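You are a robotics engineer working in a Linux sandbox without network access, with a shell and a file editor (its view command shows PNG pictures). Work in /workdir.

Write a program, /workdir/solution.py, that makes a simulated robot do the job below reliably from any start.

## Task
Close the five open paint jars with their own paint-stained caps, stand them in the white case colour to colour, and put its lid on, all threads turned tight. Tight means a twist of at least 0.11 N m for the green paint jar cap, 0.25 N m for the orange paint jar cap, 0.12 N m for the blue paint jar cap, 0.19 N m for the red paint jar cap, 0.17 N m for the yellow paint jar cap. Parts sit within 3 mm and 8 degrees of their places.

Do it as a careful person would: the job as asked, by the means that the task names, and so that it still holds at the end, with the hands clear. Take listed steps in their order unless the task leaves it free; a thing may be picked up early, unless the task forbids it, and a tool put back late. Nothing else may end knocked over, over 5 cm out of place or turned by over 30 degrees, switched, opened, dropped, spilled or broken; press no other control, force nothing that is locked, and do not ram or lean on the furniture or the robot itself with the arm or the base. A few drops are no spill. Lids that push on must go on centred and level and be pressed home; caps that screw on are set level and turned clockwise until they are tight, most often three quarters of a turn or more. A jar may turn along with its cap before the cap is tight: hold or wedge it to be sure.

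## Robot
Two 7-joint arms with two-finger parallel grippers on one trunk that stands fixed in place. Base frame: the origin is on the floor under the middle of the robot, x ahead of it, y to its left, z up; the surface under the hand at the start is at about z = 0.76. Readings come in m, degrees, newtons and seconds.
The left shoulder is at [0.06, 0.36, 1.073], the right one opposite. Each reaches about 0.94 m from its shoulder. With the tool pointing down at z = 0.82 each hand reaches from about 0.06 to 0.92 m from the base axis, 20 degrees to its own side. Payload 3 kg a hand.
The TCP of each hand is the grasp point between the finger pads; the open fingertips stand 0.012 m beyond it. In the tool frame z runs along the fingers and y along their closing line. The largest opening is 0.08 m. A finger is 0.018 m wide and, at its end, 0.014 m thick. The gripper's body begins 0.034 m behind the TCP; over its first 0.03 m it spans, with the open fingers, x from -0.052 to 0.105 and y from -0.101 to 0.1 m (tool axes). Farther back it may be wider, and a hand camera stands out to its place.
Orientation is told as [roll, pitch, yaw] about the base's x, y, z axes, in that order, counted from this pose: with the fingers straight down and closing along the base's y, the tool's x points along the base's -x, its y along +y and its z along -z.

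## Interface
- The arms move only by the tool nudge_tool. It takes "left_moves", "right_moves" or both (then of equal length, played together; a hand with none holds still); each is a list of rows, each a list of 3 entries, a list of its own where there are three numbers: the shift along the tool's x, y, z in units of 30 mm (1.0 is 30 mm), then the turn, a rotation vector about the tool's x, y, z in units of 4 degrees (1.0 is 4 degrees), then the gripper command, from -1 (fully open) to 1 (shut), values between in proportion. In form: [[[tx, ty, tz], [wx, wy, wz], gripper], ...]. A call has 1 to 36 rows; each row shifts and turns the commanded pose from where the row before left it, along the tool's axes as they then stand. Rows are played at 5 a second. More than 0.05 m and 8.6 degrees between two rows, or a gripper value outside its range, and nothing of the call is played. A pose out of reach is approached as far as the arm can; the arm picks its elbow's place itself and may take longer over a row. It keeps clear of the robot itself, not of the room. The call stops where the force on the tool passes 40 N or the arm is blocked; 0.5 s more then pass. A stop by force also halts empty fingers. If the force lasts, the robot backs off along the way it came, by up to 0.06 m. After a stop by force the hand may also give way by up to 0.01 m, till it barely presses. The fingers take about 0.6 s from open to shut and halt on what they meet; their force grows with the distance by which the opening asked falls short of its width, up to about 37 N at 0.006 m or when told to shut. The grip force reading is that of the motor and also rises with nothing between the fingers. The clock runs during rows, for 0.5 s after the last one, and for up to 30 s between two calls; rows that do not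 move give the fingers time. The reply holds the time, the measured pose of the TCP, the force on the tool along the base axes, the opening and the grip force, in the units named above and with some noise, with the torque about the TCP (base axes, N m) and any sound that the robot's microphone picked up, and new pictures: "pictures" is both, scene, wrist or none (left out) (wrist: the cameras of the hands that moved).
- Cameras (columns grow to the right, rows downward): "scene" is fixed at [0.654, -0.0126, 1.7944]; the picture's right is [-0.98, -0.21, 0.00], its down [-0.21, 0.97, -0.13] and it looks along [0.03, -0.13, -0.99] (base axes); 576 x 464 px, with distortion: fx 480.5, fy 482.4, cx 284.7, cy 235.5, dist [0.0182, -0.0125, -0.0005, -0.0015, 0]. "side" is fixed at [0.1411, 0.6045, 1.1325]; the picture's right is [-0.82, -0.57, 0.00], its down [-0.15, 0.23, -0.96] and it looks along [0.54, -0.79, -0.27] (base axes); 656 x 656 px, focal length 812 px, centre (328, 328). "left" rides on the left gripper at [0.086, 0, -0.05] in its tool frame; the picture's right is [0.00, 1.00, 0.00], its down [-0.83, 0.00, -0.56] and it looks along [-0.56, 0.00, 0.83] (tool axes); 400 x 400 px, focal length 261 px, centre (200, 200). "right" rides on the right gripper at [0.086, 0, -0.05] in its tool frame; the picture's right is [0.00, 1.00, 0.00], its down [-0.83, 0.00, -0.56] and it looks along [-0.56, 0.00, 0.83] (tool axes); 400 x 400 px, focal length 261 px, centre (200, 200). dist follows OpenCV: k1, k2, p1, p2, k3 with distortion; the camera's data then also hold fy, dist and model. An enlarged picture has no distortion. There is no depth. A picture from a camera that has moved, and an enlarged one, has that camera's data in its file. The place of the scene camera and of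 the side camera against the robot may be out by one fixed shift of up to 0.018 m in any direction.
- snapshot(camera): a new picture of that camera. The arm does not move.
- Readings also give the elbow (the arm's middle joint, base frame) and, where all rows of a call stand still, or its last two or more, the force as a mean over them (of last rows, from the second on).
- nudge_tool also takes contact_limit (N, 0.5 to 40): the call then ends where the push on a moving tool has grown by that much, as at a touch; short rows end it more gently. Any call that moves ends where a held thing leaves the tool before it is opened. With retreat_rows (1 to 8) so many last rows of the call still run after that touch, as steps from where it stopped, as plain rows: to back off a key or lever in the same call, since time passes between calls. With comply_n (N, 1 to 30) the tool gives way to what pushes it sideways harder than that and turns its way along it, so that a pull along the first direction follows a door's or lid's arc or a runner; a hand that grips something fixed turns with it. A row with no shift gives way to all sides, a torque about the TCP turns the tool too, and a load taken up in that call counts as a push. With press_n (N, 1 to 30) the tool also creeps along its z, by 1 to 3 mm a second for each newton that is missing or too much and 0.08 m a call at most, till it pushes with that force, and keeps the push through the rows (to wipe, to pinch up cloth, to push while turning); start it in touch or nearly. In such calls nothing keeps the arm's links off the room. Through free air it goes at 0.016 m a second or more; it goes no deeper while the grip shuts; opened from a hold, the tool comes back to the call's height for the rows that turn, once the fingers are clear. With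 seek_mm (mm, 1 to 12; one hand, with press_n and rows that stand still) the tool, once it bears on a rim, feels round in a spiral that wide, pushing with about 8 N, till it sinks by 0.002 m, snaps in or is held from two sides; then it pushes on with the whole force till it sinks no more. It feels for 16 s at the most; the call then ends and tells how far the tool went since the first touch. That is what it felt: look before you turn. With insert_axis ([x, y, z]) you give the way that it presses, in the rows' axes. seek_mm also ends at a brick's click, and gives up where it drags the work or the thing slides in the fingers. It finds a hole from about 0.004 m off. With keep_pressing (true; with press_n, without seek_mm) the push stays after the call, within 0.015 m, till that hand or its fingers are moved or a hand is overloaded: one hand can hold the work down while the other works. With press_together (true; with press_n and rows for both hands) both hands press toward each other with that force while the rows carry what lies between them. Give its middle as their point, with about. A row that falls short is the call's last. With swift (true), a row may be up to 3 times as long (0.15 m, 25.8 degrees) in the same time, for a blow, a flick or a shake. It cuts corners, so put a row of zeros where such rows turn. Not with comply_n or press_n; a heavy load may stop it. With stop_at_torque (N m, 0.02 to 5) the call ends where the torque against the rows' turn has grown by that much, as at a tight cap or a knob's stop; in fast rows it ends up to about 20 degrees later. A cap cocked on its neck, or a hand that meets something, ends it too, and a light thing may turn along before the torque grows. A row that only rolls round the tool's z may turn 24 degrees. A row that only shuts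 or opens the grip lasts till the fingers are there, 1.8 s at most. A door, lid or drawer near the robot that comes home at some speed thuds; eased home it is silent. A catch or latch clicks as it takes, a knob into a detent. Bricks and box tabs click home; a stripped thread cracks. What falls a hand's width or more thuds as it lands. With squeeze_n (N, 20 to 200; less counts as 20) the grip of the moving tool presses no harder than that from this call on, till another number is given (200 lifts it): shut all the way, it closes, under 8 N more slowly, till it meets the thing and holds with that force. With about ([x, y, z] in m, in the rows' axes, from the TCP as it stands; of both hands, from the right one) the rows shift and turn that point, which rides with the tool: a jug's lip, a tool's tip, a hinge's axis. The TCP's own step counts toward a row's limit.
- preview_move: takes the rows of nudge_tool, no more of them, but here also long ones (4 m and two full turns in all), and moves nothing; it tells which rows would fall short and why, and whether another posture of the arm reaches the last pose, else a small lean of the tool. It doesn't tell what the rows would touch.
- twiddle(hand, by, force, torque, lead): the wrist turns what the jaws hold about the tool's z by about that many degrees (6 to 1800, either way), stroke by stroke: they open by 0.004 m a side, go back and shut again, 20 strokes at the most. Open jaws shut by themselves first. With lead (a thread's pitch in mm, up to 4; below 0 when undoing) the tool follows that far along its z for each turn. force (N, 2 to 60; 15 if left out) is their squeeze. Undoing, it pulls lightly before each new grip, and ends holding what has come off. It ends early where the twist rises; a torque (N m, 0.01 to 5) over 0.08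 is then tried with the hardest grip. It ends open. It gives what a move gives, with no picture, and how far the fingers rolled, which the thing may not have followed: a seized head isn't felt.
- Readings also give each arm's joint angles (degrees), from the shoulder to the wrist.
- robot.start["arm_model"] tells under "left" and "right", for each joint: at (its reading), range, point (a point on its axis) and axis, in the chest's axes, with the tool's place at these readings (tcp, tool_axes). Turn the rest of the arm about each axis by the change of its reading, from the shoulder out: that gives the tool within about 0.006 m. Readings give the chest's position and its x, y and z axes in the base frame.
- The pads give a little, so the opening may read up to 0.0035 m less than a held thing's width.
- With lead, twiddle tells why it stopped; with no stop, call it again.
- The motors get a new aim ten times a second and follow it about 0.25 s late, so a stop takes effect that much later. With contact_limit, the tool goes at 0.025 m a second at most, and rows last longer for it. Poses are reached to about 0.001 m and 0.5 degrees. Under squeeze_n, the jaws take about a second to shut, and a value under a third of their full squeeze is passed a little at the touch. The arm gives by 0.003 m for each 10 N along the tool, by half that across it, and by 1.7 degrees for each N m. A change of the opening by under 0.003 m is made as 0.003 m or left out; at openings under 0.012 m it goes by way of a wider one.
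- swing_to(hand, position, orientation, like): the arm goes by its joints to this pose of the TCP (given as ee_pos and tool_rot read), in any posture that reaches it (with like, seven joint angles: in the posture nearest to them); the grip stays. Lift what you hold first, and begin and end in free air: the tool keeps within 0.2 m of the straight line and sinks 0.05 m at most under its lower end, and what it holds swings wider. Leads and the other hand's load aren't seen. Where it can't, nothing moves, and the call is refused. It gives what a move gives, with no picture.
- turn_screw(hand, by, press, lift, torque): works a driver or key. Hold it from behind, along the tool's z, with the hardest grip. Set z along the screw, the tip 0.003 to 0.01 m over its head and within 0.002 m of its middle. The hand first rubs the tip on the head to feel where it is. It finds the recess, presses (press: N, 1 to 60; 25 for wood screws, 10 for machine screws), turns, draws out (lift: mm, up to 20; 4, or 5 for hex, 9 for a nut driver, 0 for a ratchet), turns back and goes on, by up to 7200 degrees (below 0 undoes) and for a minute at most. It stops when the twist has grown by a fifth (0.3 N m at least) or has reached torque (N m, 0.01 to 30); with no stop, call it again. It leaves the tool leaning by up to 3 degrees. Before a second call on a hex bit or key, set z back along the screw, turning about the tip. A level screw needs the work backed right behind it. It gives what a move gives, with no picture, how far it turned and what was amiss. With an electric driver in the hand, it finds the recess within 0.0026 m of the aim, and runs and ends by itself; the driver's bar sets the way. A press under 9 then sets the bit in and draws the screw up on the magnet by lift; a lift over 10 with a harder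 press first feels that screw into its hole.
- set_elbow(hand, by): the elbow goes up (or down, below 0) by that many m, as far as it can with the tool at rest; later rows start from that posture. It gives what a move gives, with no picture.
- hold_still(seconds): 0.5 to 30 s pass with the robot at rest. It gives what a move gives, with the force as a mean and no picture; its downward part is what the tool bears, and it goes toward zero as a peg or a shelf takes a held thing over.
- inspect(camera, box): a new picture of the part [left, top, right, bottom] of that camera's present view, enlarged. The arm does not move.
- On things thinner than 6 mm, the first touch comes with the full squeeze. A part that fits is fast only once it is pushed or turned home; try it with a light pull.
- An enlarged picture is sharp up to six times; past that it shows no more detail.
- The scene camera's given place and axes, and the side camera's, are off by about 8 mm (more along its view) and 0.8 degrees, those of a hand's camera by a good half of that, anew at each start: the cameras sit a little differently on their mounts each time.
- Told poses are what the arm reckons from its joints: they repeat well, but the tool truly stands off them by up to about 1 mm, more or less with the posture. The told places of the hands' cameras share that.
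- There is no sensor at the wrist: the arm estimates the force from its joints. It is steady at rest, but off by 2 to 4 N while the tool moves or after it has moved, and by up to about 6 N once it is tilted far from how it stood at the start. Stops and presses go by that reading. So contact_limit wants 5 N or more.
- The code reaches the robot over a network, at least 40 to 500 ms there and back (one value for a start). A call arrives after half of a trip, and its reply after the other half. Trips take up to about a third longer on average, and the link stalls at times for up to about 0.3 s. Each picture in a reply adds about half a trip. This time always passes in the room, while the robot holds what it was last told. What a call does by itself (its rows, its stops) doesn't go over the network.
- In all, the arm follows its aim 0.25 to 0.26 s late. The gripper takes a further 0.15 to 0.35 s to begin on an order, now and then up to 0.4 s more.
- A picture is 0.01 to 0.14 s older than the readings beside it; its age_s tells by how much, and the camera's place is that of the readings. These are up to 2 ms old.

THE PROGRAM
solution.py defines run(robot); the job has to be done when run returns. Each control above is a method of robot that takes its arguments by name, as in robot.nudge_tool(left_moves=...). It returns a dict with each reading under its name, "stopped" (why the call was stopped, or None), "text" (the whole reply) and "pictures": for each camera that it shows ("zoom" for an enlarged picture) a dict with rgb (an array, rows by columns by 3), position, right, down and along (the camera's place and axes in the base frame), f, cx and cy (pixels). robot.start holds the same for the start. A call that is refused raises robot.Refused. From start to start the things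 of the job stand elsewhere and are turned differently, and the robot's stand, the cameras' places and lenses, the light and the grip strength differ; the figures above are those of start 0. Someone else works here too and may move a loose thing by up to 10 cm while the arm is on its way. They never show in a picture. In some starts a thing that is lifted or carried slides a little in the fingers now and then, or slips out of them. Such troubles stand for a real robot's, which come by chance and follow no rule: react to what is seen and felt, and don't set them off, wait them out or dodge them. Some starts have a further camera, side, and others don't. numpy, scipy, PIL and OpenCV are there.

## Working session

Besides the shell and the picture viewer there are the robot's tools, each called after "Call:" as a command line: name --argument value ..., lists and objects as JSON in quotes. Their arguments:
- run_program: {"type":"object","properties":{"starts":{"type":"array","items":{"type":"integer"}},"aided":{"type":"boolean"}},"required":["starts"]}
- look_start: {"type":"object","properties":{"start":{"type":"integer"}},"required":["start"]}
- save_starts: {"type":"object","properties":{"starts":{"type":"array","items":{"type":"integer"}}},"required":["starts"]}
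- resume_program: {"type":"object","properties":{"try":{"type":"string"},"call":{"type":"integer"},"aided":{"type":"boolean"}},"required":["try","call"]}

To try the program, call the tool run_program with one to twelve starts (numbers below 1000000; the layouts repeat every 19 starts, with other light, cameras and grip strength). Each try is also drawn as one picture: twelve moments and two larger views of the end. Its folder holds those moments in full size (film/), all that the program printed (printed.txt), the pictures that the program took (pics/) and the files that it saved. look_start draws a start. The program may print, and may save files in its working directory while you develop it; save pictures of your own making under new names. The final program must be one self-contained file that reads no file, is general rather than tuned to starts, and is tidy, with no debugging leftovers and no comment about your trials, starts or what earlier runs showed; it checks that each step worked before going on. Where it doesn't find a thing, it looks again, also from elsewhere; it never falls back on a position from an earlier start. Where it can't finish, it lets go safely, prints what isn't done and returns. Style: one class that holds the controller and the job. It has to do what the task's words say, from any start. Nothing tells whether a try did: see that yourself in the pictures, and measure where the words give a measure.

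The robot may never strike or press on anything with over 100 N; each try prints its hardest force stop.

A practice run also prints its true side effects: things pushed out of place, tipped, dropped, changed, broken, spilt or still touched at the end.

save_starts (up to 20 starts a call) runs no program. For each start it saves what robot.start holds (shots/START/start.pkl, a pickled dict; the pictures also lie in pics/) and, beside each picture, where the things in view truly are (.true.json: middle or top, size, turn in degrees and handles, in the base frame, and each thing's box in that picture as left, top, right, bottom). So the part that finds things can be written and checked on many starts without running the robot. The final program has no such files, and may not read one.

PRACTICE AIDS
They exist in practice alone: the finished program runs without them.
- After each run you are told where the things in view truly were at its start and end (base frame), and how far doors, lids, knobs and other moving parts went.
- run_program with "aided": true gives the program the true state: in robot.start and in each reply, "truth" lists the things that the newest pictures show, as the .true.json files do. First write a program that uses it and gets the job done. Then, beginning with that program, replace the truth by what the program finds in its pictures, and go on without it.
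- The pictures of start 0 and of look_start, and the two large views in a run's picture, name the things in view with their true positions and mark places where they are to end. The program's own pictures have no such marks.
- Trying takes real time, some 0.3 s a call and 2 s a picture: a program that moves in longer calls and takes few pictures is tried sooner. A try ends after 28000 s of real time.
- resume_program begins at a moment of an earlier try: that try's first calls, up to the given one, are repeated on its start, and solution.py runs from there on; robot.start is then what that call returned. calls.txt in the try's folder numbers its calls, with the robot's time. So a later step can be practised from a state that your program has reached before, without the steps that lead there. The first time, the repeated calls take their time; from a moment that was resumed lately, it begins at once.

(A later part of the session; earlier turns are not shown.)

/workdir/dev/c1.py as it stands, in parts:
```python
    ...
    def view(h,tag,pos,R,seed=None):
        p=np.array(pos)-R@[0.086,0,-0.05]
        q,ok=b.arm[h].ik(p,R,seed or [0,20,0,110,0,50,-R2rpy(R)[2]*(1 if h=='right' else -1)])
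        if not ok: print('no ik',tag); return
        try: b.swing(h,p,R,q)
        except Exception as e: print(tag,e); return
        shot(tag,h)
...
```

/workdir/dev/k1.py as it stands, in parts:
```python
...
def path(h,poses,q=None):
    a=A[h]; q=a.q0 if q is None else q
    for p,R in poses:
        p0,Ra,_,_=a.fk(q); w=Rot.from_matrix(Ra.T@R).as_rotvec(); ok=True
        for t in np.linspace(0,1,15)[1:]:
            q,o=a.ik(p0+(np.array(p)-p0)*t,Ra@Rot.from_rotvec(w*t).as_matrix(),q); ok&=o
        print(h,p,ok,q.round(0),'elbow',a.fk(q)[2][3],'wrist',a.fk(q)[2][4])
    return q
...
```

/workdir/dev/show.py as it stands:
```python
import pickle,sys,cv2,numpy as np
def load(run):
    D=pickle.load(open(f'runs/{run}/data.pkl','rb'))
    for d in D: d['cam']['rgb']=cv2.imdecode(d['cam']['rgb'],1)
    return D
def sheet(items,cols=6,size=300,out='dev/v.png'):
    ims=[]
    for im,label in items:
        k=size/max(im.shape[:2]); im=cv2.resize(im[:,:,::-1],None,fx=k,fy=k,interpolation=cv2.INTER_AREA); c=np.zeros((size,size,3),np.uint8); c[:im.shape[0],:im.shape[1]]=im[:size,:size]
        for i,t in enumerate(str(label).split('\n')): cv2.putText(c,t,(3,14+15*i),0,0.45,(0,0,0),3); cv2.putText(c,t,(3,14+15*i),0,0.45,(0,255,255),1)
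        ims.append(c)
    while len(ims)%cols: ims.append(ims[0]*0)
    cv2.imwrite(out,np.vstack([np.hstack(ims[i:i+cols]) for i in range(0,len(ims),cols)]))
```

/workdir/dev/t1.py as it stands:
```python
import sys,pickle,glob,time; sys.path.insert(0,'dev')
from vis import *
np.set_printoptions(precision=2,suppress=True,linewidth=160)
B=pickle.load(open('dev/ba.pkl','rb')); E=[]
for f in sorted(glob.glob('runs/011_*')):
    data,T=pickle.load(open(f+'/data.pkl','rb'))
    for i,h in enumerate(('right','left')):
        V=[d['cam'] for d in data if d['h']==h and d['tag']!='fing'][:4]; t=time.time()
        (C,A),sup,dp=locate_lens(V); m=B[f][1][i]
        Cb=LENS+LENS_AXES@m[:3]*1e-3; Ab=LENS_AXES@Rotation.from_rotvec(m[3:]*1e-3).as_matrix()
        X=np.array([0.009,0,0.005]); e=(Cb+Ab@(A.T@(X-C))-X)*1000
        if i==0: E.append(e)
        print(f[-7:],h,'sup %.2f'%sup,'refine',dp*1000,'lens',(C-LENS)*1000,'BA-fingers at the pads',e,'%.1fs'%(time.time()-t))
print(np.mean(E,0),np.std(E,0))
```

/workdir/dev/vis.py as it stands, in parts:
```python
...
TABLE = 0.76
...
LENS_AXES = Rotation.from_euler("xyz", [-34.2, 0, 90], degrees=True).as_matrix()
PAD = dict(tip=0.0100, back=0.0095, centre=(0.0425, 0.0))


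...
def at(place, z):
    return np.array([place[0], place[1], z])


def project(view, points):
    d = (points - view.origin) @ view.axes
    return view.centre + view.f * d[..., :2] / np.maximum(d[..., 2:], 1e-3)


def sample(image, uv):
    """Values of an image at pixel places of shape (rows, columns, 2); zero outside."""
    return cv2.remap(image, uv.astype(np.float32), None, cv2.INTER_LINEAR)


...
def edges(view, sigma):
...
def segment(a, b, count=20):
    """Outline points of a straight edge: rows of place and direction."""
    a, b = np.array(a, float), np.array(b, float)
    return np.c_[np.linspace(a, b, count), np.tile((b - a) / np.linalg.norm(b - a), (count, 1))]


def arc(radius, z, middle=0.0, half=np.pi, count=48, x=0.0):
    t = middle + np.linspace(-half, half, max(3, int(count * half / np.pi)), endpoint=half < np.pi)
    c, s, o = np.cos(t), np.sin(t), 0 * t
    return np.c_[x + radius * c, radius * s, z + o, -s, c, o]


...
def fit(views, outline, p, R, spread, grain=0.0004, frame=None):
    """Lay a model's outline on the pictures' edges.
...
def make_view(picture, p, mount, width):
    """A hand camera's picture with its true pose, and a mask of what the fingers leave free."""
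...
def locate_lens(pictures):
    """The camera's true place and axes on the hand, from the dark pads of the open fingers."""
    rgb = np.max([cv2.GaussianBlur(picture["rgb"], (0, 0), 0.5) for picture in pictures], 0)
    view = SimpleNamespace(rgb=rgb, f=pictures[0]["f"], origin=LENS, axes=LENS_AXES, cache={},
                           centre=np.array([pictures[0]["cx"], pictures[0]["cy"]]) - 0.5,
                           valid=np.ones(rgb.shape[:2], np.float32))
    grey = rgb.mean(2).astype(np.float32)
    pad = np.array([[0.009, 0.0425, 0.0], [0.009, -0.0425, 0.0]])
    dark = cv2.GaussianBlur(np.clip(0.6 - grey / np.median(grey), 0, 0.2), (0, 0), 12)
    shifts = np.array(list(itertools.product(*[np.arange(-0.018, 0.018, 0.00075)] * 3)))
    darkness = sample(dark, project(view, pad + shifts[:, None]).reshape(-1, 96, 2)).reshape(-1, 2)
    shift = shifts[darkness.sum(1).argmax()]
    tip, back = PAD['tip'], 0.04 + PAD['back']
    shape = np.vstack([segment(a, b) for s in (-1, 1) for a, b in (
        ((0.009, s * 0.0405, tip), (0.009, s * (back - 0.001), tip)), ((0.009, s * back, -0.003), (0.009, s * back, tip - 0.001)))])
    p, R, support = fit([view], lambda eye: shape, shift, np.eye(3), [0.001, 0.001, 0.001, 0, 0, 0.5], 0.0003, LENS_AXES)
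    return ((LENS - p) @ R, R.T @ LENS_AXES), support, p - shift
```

```bash
cd /workdir && cat dev/e9.py && cat dev/base.py | head -80 && python dev/t1.py && python - <<'E'
import sys; sys.path.insert(0,'dev')
from show import *
D=load('012_start4')
print(len(D)); print([ (d['tag']) for d in D][:45])
print(D[0]['T']['red paint jar cap'], D[0]['T']['paint case'], D[0]['T']['paint case lid'], D[0]['T']['red paint jar'])
print({k:v for k,v in D[0]['cam'].items() if k!='rgb'})
sheet([(d['cam']['rgb'],d['tag']+' '+d['col']) for d in D[:36]],6,300)
E
```

```text
import pickle
def run(robot):
    b=Base(robot); b.g['right']=1.; b.g['left']=1.; log=open('log.txt','w')
    def rel():
        b.truth={}; b.snap('left'); J=b.truth.get('yellow paint jar'); C=b.truth.get('yellow paint jar cap')
        return J and C and ((J['yaw']-C['yaw'])%360, J['yaw'], C['yaw'])
    def rd(tag,pic=True):
        snd=[l for l in b.last['text'].split('\n') if 'sound' in l or 'crack' in l]; st=b.last['stopped']
        O=[b.note(robot.hold_still(seconds=0.5)) for i in range(5)]
        TR=np.array([o['right_wrist_torque'][2] for o in O]); TL=np.array([o['left_wrist_torque'][2] for o in O])
        print(tag,'yawR %.2f'%np.mean([o['right_tool_rot'][2] for o in O]),'yawL %.2f'%np.mean([np.degrees(np.arctan2(*rpy2R(o['left_tool_rot'])[[1,0],1])) for o in O]),'TR %.2f+-%.2f TL %.2f+-%.2f'%(TR.mean(),TR.std(),TL.mean(),TL.std()),'F',O[-1]['right_wrist_force'],pic and rel(),st,snd,file=log,flush=True)
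    def roll(a,n,lead=True,**kw): b.note(robot.nudge_tool(right_moves=[[[0,0,lead*2.7/360*a/n/30],[0,0,a/n/4],b.g['right']]]*n,**kw))
    rd('start'); b.grip('right',0.04); rd('open'); roll(-80,5,False); roll(5,1,False); rd('wound'); b.grip('right',0,squeeze_n=20); rd('gripped')
    for i in range(6): roll(10,2); rd('t10',i%2)
    for i in range(12): roll(5,2); rd('t5')
    b.grip('right',0.04); rd('open'); roll(-80,5,False); roll(5,1,False); rd('wound'); b.grip('right',0,squeeze_n=200); rd('gripped hard')
    for i in range(8): roll(5,2,False); rd('t5')
    b.grip('right',0.04); rd('open')
import numpy as np, cv2, time, pickle
from scipy.spatial.transform import Rotation as Rot
R0=np.diag([-1.,1.,-1.])
def rpy2R(r): return Rot.from_euler('xyz',r,degrees=True).as_matrix()@R0
def R2rpy(R): return Rot.from_matrix(R@R0).as_euler('xyz',degrees=True)
def rot(axis,deg):
    a=np.asarray(axis,float); return Rot.from_rotvec(a/np.linalg.norm(a)*np.radians(deg)).as_matrix()
def Rz(d): return rot([0,0,1],d)
def Ry(d): return rot([0,1,0],d)
def Rx(d): return rot([1,0,0],d)
def frame(z,x):
    z=np.asarray(z,float); z=z/np.linalg.norm(z); x=np.asarray(x,float); x=x-z*(x@z); x/=np.linalg.norm(x)
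    return np.c_[x,np.cross(z,x),z]
class Arm:
    def __init__(s,m,chest):
        s.q0=np.array(m['at']); s.rng=np.array(m['range']); s.pt=np.array(m['point'])+chest
        s.ax=np.array(m['axis']); s.ax/=np.linalg.norm(s.ax,axis=1)[:,None]
        s.p0=np.array(m['tcp'])+chest; s.R0=Rot.from_matrix(np.array(m['tool_axes']).T).as_matrix()
    def fk(s,q):
        R=np.eye(3); t=np.zeros(3); P=[];A=[]
        Rs=Rot.from_rotvec(s.ax*np.radians(np.asarray(q)-s.q0)[:,None]).as_matrix()
        for i in range(7):
            P.append(R@s.pt[i]+t);A.append(R@s.ax[i])
            t=t+R@(s.pt[i]-Rs[i]@s.pt[i]); R=R@Rs[i]
        return R@s.p0+t,R@s.R0,np.array(P),np.array(A)
    def ik(s,p,R,q,margin=4,it=100):
        q=np.array(q,float)
        for k in range(it):
            p1,R1,P,A=s.fk(q)
            e=np.r_[p-p1,0.3*Rot.from_matrix(R@R1.T).as_rotvec()]
            if np.linalg.norm(e)<1e-4: return q,True
            J=np.r_[np.cross(A,p1-P).T,0.3*A.T]
            dq=np.degrees(J.T@np.linalg.solve(J@J.T+1e-4*np.eye(6),e))
            dq*=min(1,15/np.abs(dq).max())
            q=np.clip(q+dq,s.rng[:,0]+margin,s.rng[:,1]-margin)
        return q,False
class Base:
    def __init__(s,robot):
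        s.r=robot; s.last=robot.start if "left_ee_pos" in robot.start else robot.hold_still(seconds=0.5); s.g={'left':-1.,'right':-1.}; s.truth={}
        s.note(robot.start)
    def note(s,o):
        if 'left_ee_pos' in o: s.last=o
        if o.get('truth'):
            t=o['truth']
            if isinstance(t,dict): t=t.get('things',t)
            try:
                for x in t: s.truth[x['name']]=x
            except Exception as e: print('truth?',t)
        return o
    def pose(s,h): return np.array(s.last[h+'_ee_pos']),rpy2R(s.last[h+'_tool_rot'])
    def rows(s,h,p,R,step=0.03,turn=7.,n=None,g=None):
        p0,Ra=s.pose(h)
        if p is None: p=p0
        if R is None: R=Ra
        w=Rot.from_matrix(Ra.T@R).as_rotvec()
        n=n or max(1,int(np.ceil(max(np.linalg.norm(p-p0)/step,np.degrees(np.linalg.norm(w))/turn))))
        out=[]
        for i in range(n):
            Ri=Ra@Rot.from_rotvec(w*i/n).as_matrix()
            out.append([list(map(float,Ri.T@(p-p0)/n/0.03)),list(map(float,np.degrees(w)/n/4)),s.g[h]])
        return out
    def move(s,h,p=None,R=None,step=0.03,turn=7.,still=0,**kw):
        rows=s.rows(h,None if p is None else np.asarray(p,float),R,step,turn)+[[[0,0,0],[0,0,0],s.g[h]]]*still
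        for i in range(0,len(rows),36):
            o=s.note(s.r.nudge_tool(**{h+'_moves':rows[i:i+36]},**kw))
            if o['stopped']: print('  STOP',h,o['stopped']); break
        return o
    def grip(s,h,w,n=1,**kw):
        s.g[h]=float(np.clip(1-w/0.04,-1,1))
        return s.note(s.r.nudge_tool(**{h+'_moves':[[[0,0,0],[0,0,0],s.g[h]]]*n},**kw))
    def swing(s,h,p,R,like=None):
        kw={} if like is None else {'like':[float(x) for x in like]}
        return s.note(s.r.swing_to(hand=h,position=[float(x) for x in p],orientation=[float(x) for x in R2rpy(R)],**kw))
    def show(s,h,tag=''):
        o=s.last
        print(tag,'t',o['time'],h,o[h+'_ee_pos'],o[h+'_tool_rot'],'F',o[h+'_wrist_force'],'T',o[h+'_wrist_torque'],'w',o[h+'_gripper_width'],o[h+'_grip_force'],'q',[round(x) for x in o[h+'_joint angles']])
    def snap(s,c): return s.note(s.r.snapshot(camera=c))['pictures'][c]
    def zoom(s,c,box): return s.note(s.r.inspect(camera=c,box=[float(b) for b in box]))['pictures']['zoom']
def project(cam,P):
    d=np.asarray(P,float)-cam['position']
start21 right sup 0.92 refine [2.65 0.29 1.1 ] lens [1.1  0.64 9.4 ] BA-fingers at the pads [-0.65 -0.12  0.48] 0.1s
start21 left sup 0.90 refine [2.49 0.03 2.07] lens [ 5.76 -0.03 -4.32] BA-fingers at the pads [-1.67 -1.12  0.24] 0.1s
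start23 right sup 0.83 refine [ 2.6  -0.11  0.9 ] lens [-0.35  3.86  2.1 ] BA-fingers at the pads [-0.28 -0.05 -0.04] 0.1s
start23 left sup 0.93 refine [2.81 0.09 1.39] lens [-3.56 -1.16  8.36] BA-fingers at the pads [-1.37  3.84  1.29] 0.1s
start24 right sup 0.91 refine [ 2.6  -0.32  0.56] lens [ 0.4  -0.43  3.19] BA-fingers at the pads [-0.82  0.32 -0.52] 0.1s
start24 left sup 0.92 refine [2.84 0.14 1.31] lens [ 6.89  3.24 -9.57] BA-fingers at the pads [-1.98  0.67 -2.27] 0.1s
start27 right sup 0.92 refine [ 2.55 -0.02  1.19] lens [ 0.45 -0.73 -1.94] BA-fingers at the pads [-0.57  0.18  0.31] 0.1s
start27 left sup 0.88 refine [2.69 0.23 0.9 ] lens [ 2.56 -0.25 -9.9 ] BA-fingers at the pads [-3.37  1.36  6.79] 0.1s
start31 right sup 0.95 refine [ 3.06 -0.01  1.04] lens [-0.81 -5.24  1.21] BA-fingers at the pads [-0.4   0.24 -0.4 ] 0.1s
start31 left sup 0.89 refine [ 2.44 -0.16  1.03] lens [-1.69 -1.95  9.48] BA-fingers at the pads [ 1.73  0.26 -3.99] 0.1s
start33 right sup 0.85 refine [2.23 0.22 1.15] lens [ 4.52 -1.15  0.35] BA-fingers at the pads [-0.66  0.28  0.02] 0.1s
start33 left sup 0.90 refine [ 2.81 -0.14  0.74] lens [-4.3  -3.45  4.52] BA-fingers at the pads [ 0.87  0.81 -3.2 ] 0.1s
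start37 right sup 0.94 refine [ 2.87 -0.21  1.19] lens [1.63 0.39 3.31] BA-fingers at the pads [-0.58  0.11  0.88] 0.1s
start37 left sup 0.88 refine [ 2.69 -0.05  1.06] lens [ 1.79 -4.64  1.93] BA-fingers at the pads [-1.1   0.08  1.04] 0.1s
start38 right sup 0.88 refine [ 3.15 -0.3   0.51] lens [-1.65  3.3  -2.01] BA-fingers at the pads [-0.54 -0.43 -0.49] 0.1s
start38 left sup 0.90 refine [2.61 0.01 1.24] lens [1.89 0.74 2.51] BA-fingers at the pads [-3.42  2.44  1.21] 0.1s
[-0.56  0.07  0.03] [0.15 0.24 0.47]
115
['Sl0', 'Sl1', 'Sl2', 'Sr0', 'Sr1', 'Sr2', 'Sr3', 'C1', 'Cz1', 'C2', 'Cz2', 'C4', 'Cz4', 'cap_up', 'up_gripped', 'up_station', 'offered', 'left_cap', 'cap_set', 'cap_down', 'down_gripped', 'jar', 'down_overjar', 'jar_gripped', 'jar_station', 'jar_side', 'tight', 'jar_home', 'cap_up', 'up_gripped', 'up_station', 'offered', 'left_cap', 'cap_set', 'cap_down', 'down_gripped', 'jar', 'down_overjar', 'jar_gripped', 'jar_station', 'jar_side', 'tight', 'jar_home', 'cap_up', 'up_gripped']
{'name': 'red paint jar cap', 'centre': [0.858, -0.352, 0.766], 'size': [0.03, 0.03, 0.012], 'yaw': -90.0, 'tilt': 180, 'foot_top_z': [0.76, 0.772]} {'name': 'paint case', 'centre': [0.553, -0.157, 0.769], 'size': [0.204, 0.053, 0.018], 'yaw': 85.0, 'tilt': 0, 'foot_top_z': [0.76, 0.778]} {'name': 'paint case lid', 'centre': [0.57, 0.113, 0.782], 'size': [0.204, 0.053, 0.044], 'yaw': -112.0, 'tilt': 0, 'foot_top_z': [0.76, 0.804]} {'name': 'red paint jar', 'centre': [0.665, -0.086, 0.779], 'size': [0.03, 0.03, 0.038], 'yaw': -90.0, 'tilt': 0, 'foot_top_z': [0.76, 0.798]}
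{'position': array([0.6216, 0.2209, 1.1253]), 'right': array([-0.0022,  1.    ,  0.001 ]), 'down': array([0.9869, 0.0021, 0.1614]), 'along': array([ 0.1614,  0.0014, -0.9869]), 'f': 260.9, 'cx': 200.0, 'cy': 200.0, 'age_s': 0.042}
```

View /workdir/dev/v.png

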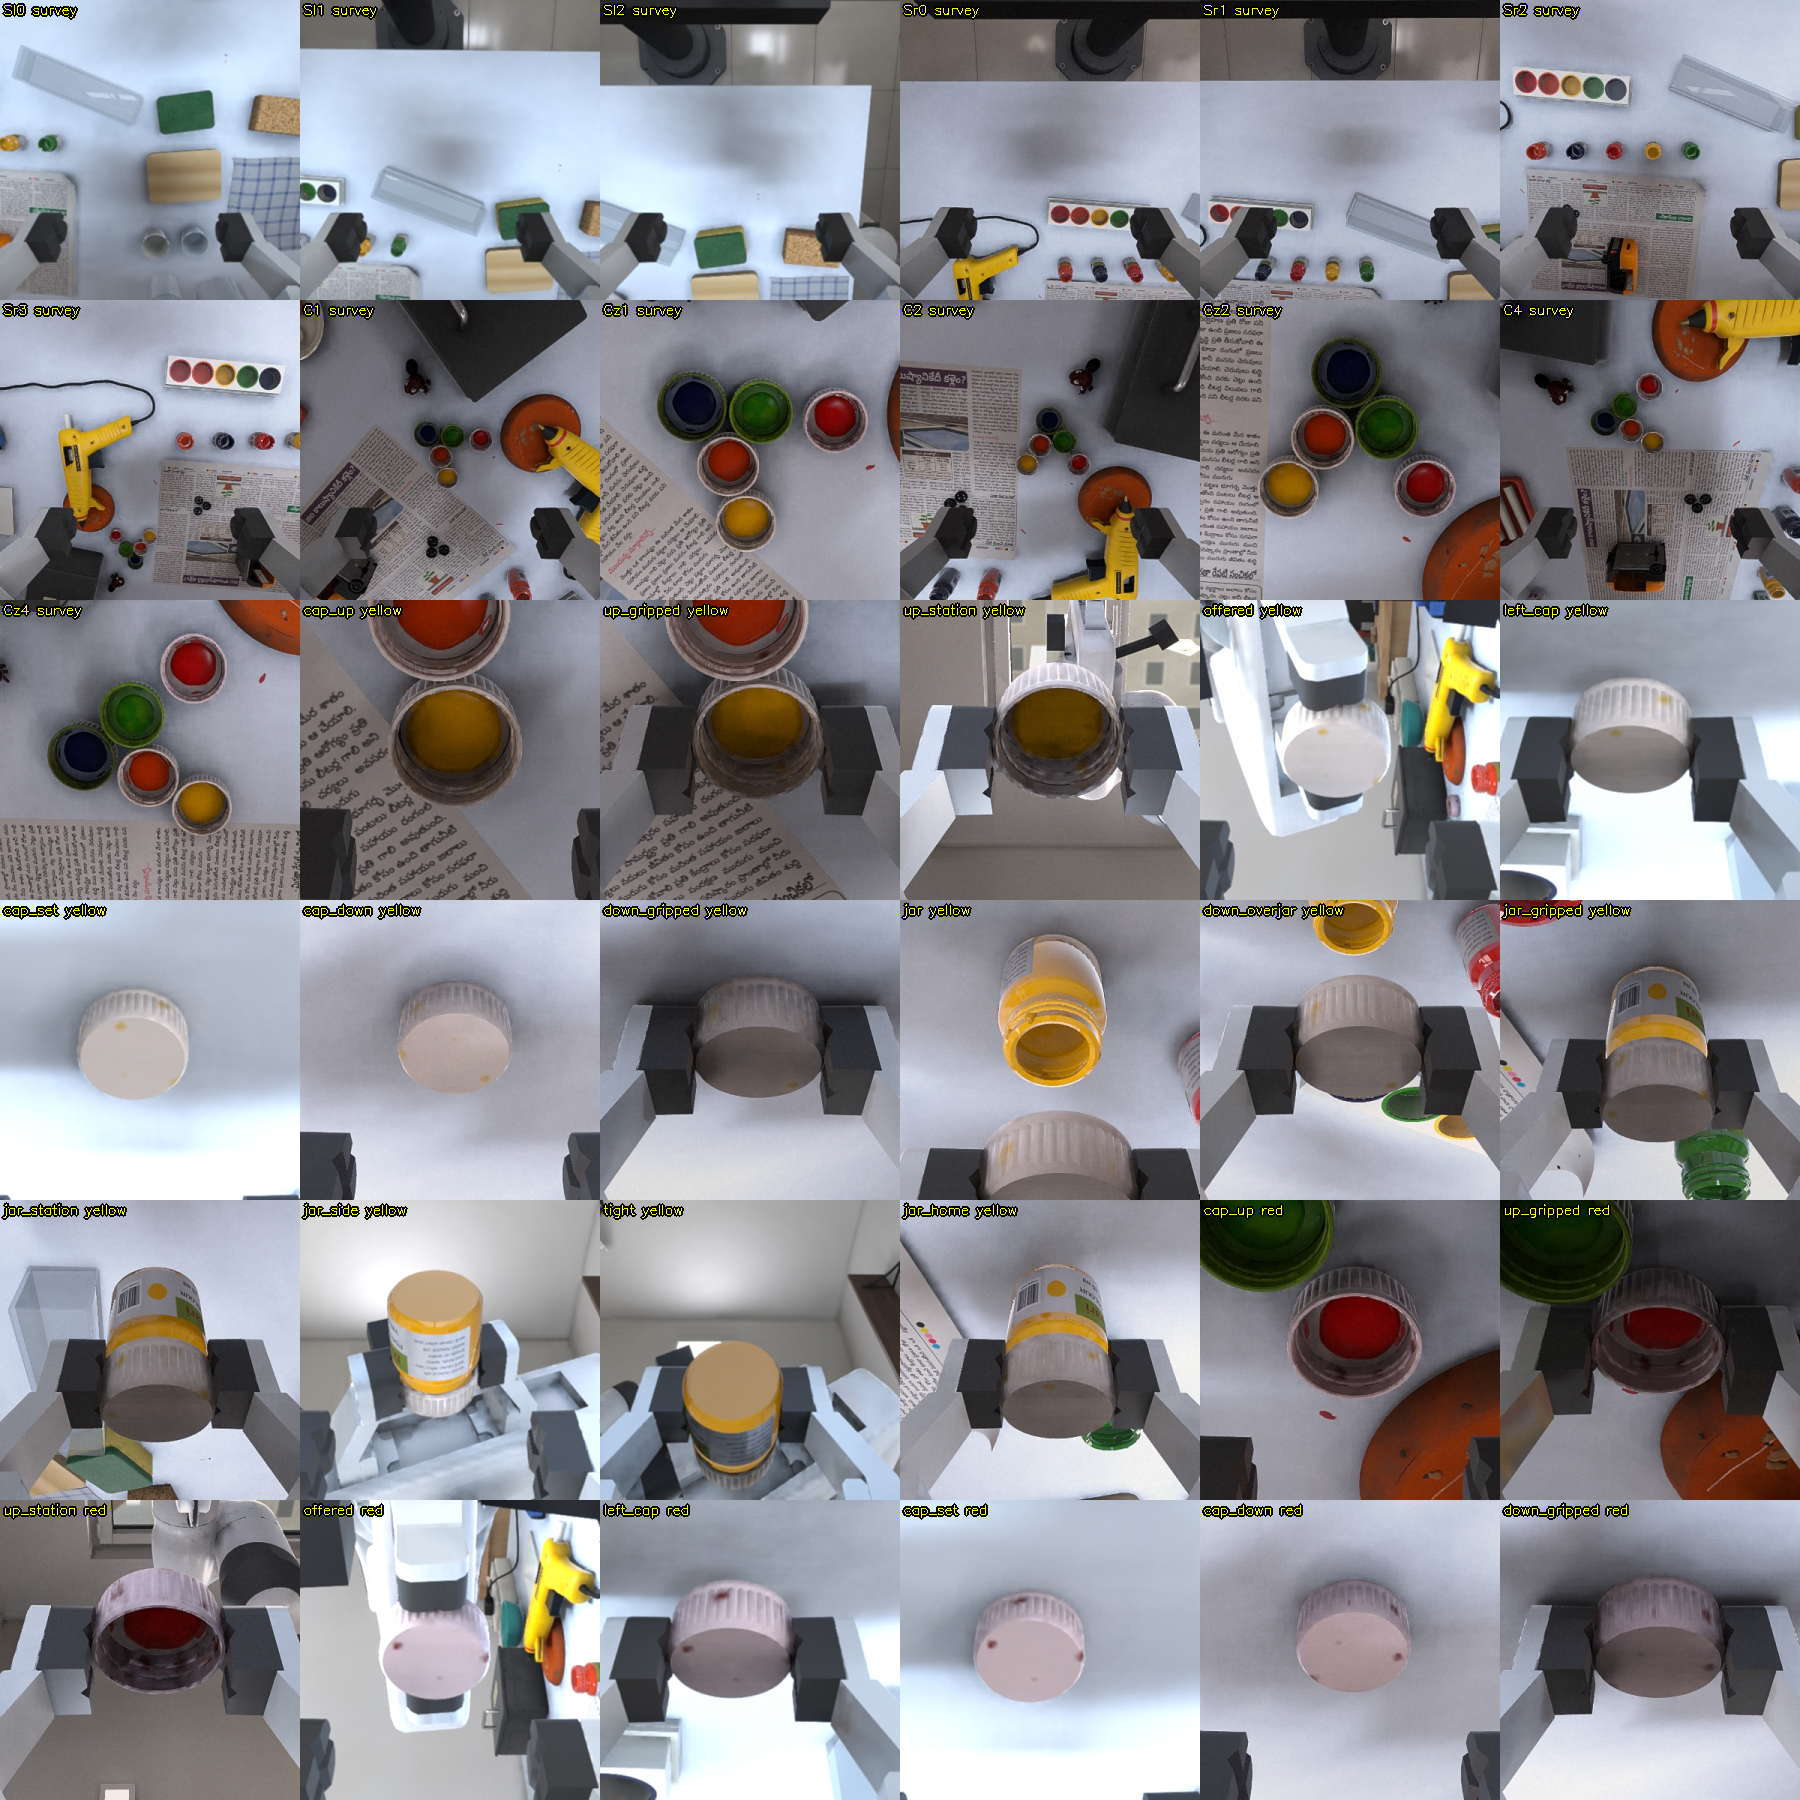

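```bash
cd /workdir && python - <<'E'
import re
s=open('dev/vis.py').read()
s=s.replace('PAD = dict(tip=0.0100, back=0.0095, centre=(0.0425, 0.0))\n','')
s=s.replace("pad = np.array([[0.009, 0.0425, 0.0], [0.009, -0.0425, 0.0]])","pad = np.array([[0.0111, 0.0425, 0.0011], [0.0111, -0.0425, 0.0011]])")
s=s.replace("""    tip, back = PAD['tip'], 0.04 + PAD['back']
    shape = np.vstack([segment(a, b) for s in (-1, 1) for a, b in (
        ((0.009, s * 0.0405, tip), (0.009, s * (back - 0.001), tip)), ((0.009, s * back, -0.003), (0.009, s * back, tip - 0.001)))])
""","""    shape = np.vstack([segment((0.0084, s * 0.0405, 0.01), (0.0084, s * 0.0485, 0.01)) for s in (-1, 1)]
                      + [segment((0.0084, s * 0.0495, -0.003), (0.0084, s * 0.0495, 0.009)) for s in (-1, 1)])
""")
open('dev/vis.py','w').write(s)
E
python dev/t1.py | tail -5
cat > dev/h.py <<'E'
import sys,pickle,time; sys.path.insert(0,'dev')
from vis import *
from show import load,sheet
np.set_printoptions(precision=2,suppress=True,linewidth=170)
def data(n,run='012'):
    D=load(f'{run}_start{n}'); M={}
    for h in('left','right'):
        M[h]=locate_lens([d['cam'] for d in D if d['tag'][:2]=='S'+h[0]])[0]
    for d in D:
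        d['n']=n
        if d['h']!='scene': d['view']=lambda d=d: make_view(d['cam'],d['p'],M[d['h']],d['w'])
    return D
def draw(view,outline,p,R,col=(0,255,0),im=None):
    im=view.rgb.copy() if im is None else im
    sh=outline((view.origin-p)@R); uv=project(view,p+sh[:,:3]@R.T)
    for u in uv: cv2.circle(im,(int(u[0]*8),int(u[1]*8)),max(8,int(im.shape[0]/35)),col,-1,cv2.LINE_AA,3)
    return im
def supp(view,shape,p,R=np.eye(3),sig=1.2):
    P=p+shape[:,:3]@R.T; uv=project(view,P); al=project(view,P+1e-4*shape[:,3:]@R.T)-uv; a=2*np.arctan2(al[:,1],al[:,0])
    return (sample(edges(view,sig),uv[None])[0]*-np.c_[np.cos(a),np.sin(a)]).sum()/max(1,sample(view.valid,uv[None]).sum())
E
cat > dev/t2.py <<'E'
from h import *
out=[]
for n in (0,1,2,4,5,6):
    D=data(n)
    for d in D:
        if d['tag']=='jar':
            v=d['view'](); c=at(d['T'][d['col']+' paint jar']['centre'],TABLE)
            o=lambda eye: np.vstack([arc(0.0132,0.038),arc(0.0107,0.038)])
            p,R,s=fit([v],o,c,np.eye(3),[0.003,0.003,0,0,0,0]); 
            rs=np.arange(0.009,0.017,0.00025)
            print(n,d['col'],v.rgb.shape,int(v.f),(p-c)[:2]*1000,'%.2f'%s)
            mid=np.arctan2(*(v.origin-p)[[1,0]])
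            out.append((np.array([[supp(v,arc(r,z,mid,1.3),p) for r in rs] for z in np.arange(0,0.041,0.0005)]),np.array([supp(v,arc(r,0.038),p) for r in rs]),draw(v,o,p,R)))
print(np.c_[rs*1000,np.mean([o[1] for o in out],0)].T)
A=np.mean([o[0] for o in out],0); print('r=15',A[:,24]); 
sheet([(o[2],'') for o in out[:12]],4,450)
E
cd /workdir && PYTHONPATH=dev python dev/t2.py
```

```text
start37 right sup 0.26 refine [0.81 2.65 1.29] lens [ 5.97 -1.91  3.98] BA-fingers at the pads [-4.91  2.83  0.25] 0.1s
start37 left sup 0.25 refine [ 2.22  1.5  -0.2 ] lens [ 3.79 -5.93  4.71] BA-fingers at the pads [-3.12  1.58 -1.69] 0.1s
start38 right sup 0.20 refine [1.62 2.35 0.22] lens [ 2.13  0.65 -0.22] BA-fingers at the pads [-4.33  2.23 -2.26] 0.1s
start38 left sup 0.27 refine [1.55 2.44 0.  ] lens [ 5.2  -1.79  4.49] BA-fingers at the pads [-6.76  4.87 -0.76] 0.1s
[-3.12  1.17 -1.18] [1.84 1.79 0.82]Traceback (most recent call last):
  File "/workdir/dev/t2.py", line 1, in <module>
    from h import *
  File "/workdir/dev/h.py", line 2, in <module>
    from vis import *
  File "/workdir/dev/vis.py", line 4, in <module>
    import cv2
ModuleNotFoundError: No module named 'cv2'
```

View /workdir/dev/v.png

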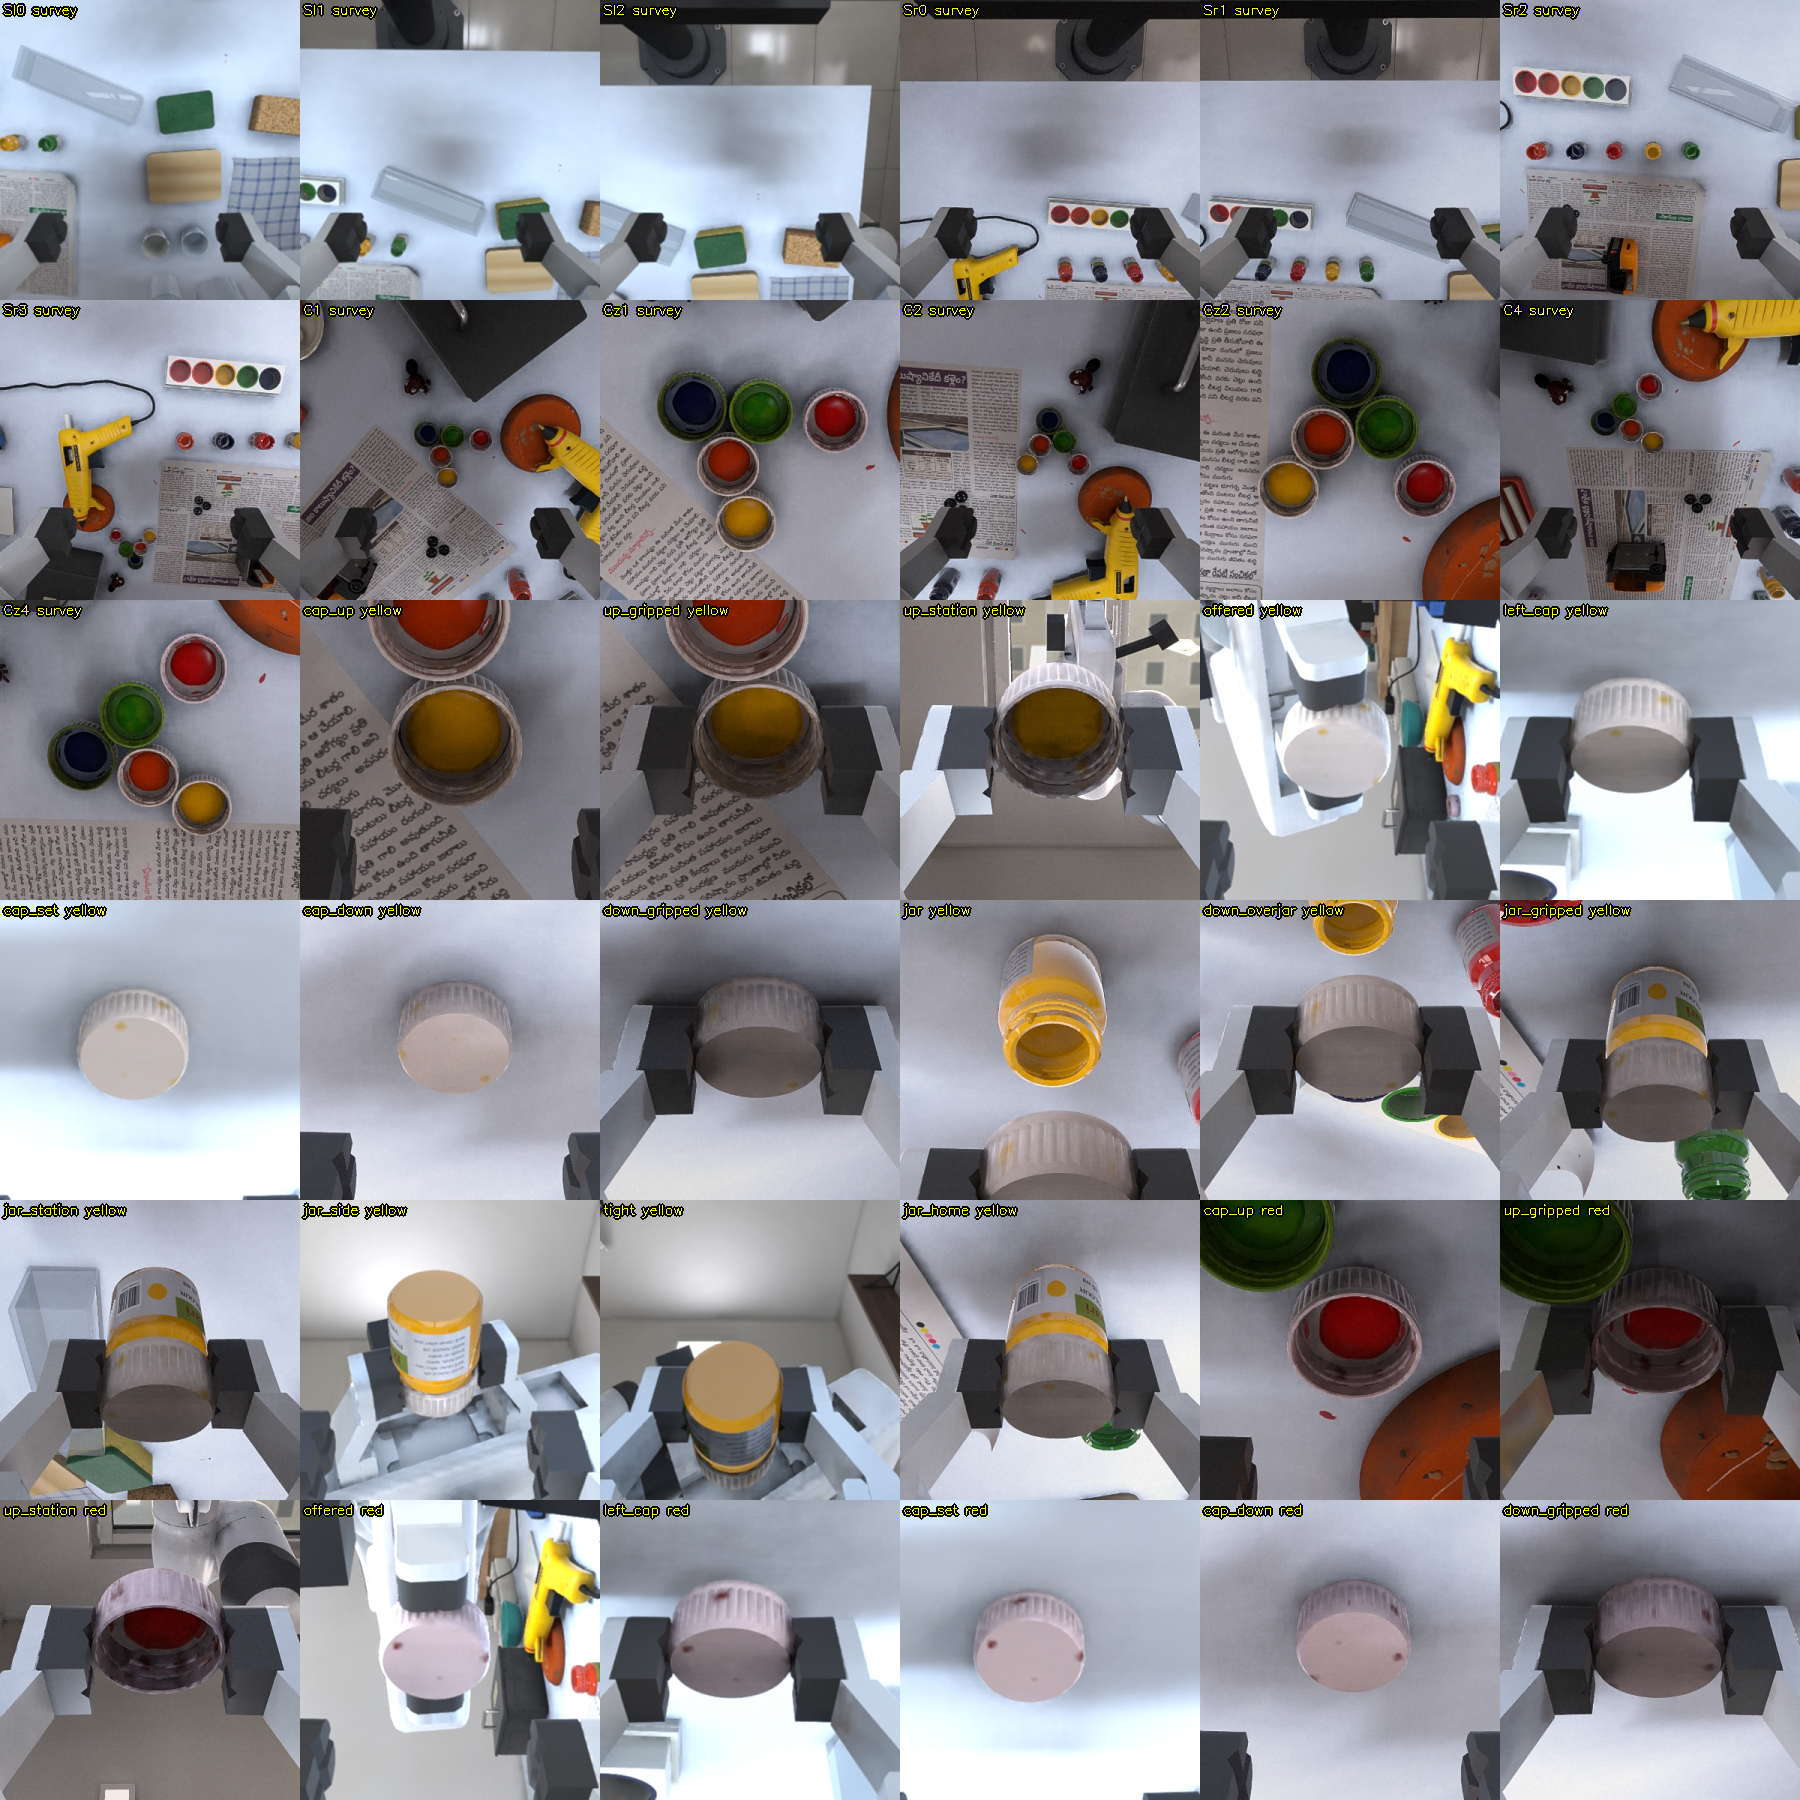

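```bash
cd /workdir && sed -i 's/\[\[0.0111, 0.0425, 0.0011\], \[0.0111, -0.0425, 0.0011\]\]/[[0.0057, 0.0425, -0.0011], [0.0057, -0.0425, -0.0011]]/' dev/vis.py && python dev/t1.py | tail -5 && python dev/t2.py
```

```text
start37 right sup 0.94 refine [-0.24 -0.2   0.41] lens [0.99 0.38 3.34] BA-fingers at the pads [0.07 0.12 0.85] 0.1s
start37 left sup 0.88 refine [-0.45 -0.05  0.3 ] lens [ 1.19 -4.64  1.94] BA-fingers at the pads [-0.5   0.08  1.03] 0.1s
start38 right sup 0.89 refine [ 0.06 -0.31 -0.28] lens [-2.31  3.32 -1.97] BA-fingers at the pads [ 0.11 -0.45 -0.54] 0.1s
start38 left sup 0.90 refine [ 0.21  0.01 -0.25] lens [1.29 0.74 2.5 ] BA-fingers at the pads [-2.82  2.44  1.21] 0.1s
[0.08 0.06 0.01] [0.16 0.24 0.48]
0 yellow (400, 400, 3) 666 [1.5  2.35] 0.62
0 red (400, 400, 3) 672 [2.09 0.59] 0.64
0 orange (400, 400, 3) 669 [1.84 0.17] 0.62
0 green (400, 400, 3) 674 [1.92 0.2 ] 0.61
0 blue (400, 400, 3) 669 [1.63 0.57] 0.60
1 yellow (400, 400, 3) 675 [-0.33  2.78] 0.58
1 green (400, 400, 3) 672 [1.65 0.4 ] 0.61
1 red (400, 400, 3) 671 [2.21 0.47] 0.64
1 orange (400, 400, 3) 676 [1.92 0.46] 0.65
1 blue (400, 400, 3) 670 [1.82 0.51] 0.63
2 yellow (400, 400, 3) 673 [0.39 2.09] 0.57
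2 orange (400, 400, 3) 669 [1.25 1.52] 0.61
2 green (400, 400, 3) 674 [ 1.62 -0.39] 0.59
2 red (400, 400, 3) 672 [ 2.4  -0.18] 0.63
2 blue (400, 400, 3) 675 [ 2.34 -1.31] 0.63
4 yellow (400, 400, 3) 670 [3.02 2.67] 0.58
4 red (400, 400, 3) 675 [3.04 1.59] 0.64
4 orange (400, 400, 3) 665 [2.45 0.23] 0.60
4 green (400, 400, 3) 670 [2.68 1.41] 0.58
4 blue (400, 400, 3) 671 [2.94 0.1 ] 0.61
5 yellow (400, 400, 3) 672 [ 1.27 -0.06] 0.59
5 green (400, 400, 3) 675 [2.76 0.38] 0.60
5 red (400, 400, 3) 668 [ 1.07 -0.96] 0.65
5 orange (400, 400, 3) 674 [ 2.44 -0.65] 0.61
5 blue (400, 400, 3) 669 [ 2.29 -0.17] 0.60
6 yellow (400, 400, 3) 667 [ 2.08 -0.07] 0.58
6 orange (400, 400, 3) 675 [ 1.64 -0.77] 0.62
6 green (400, 400, 3) 673 [ 1.41 -0.32] 0.61
6 red (400, 400, 3) 672 [2.02 1.84] 0.61
6 blue (400, 400, 3) 667 [3.   1.51] 0.63
[[ 9.    9.25  9.5   9.75 10.   10.25 10.5  10.75 11.   11.25 11.5  11.75 12.   12.25 12.5  12.75 13.   13.25 13.5  13.75 14.   14.25 14.5  14.75 15.   15.25 15.5
  15.75 16.   16.25 16.5  16.75 17.  ]
 [ 0.32  0.35  0.39  0.39  0.38  0.39  0.44  0.49  0.49  0.47  0.44  0.39  0.35  0.33  0.33  0.36  0.42  0.45  0.39  0.3   0.23  0.18  0.14  0.12  0.1   0.09  0.07
   0.06  0.05  0.05  0.05  0.05  0.05]]
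r=15 [0.26 0.27 0.28 0.29 0.31 0.33 0.35 0.37 0.4  0.41 0.43 0.43 0.41 0.39 0.38 0.38 0.38 0.38 0.36 0.33 0.3  0.29 0.28 0.27 0.25 0.24 0.24 0.23 0.22 0.22 0.22 0.21 0.21
 0.21 0.21 0.21 0.2  0.21 0.22 0.22 0.21 0.2  0.2  0.21 0.22 0.22 0.22 0.22 0.22 0.22 0.21 0.19 0.19 0.2  0.23 0.27 0.29 0.29 0.27 0.25 0.2  0.16 0.11 0.06 0.04 0.03
 0.03 0.04 0.09 0.14 0.17 0.16 0.14 0.14 0.17 0.2  0.22 0.24 0.29 0.31 0.31 0.34]
```

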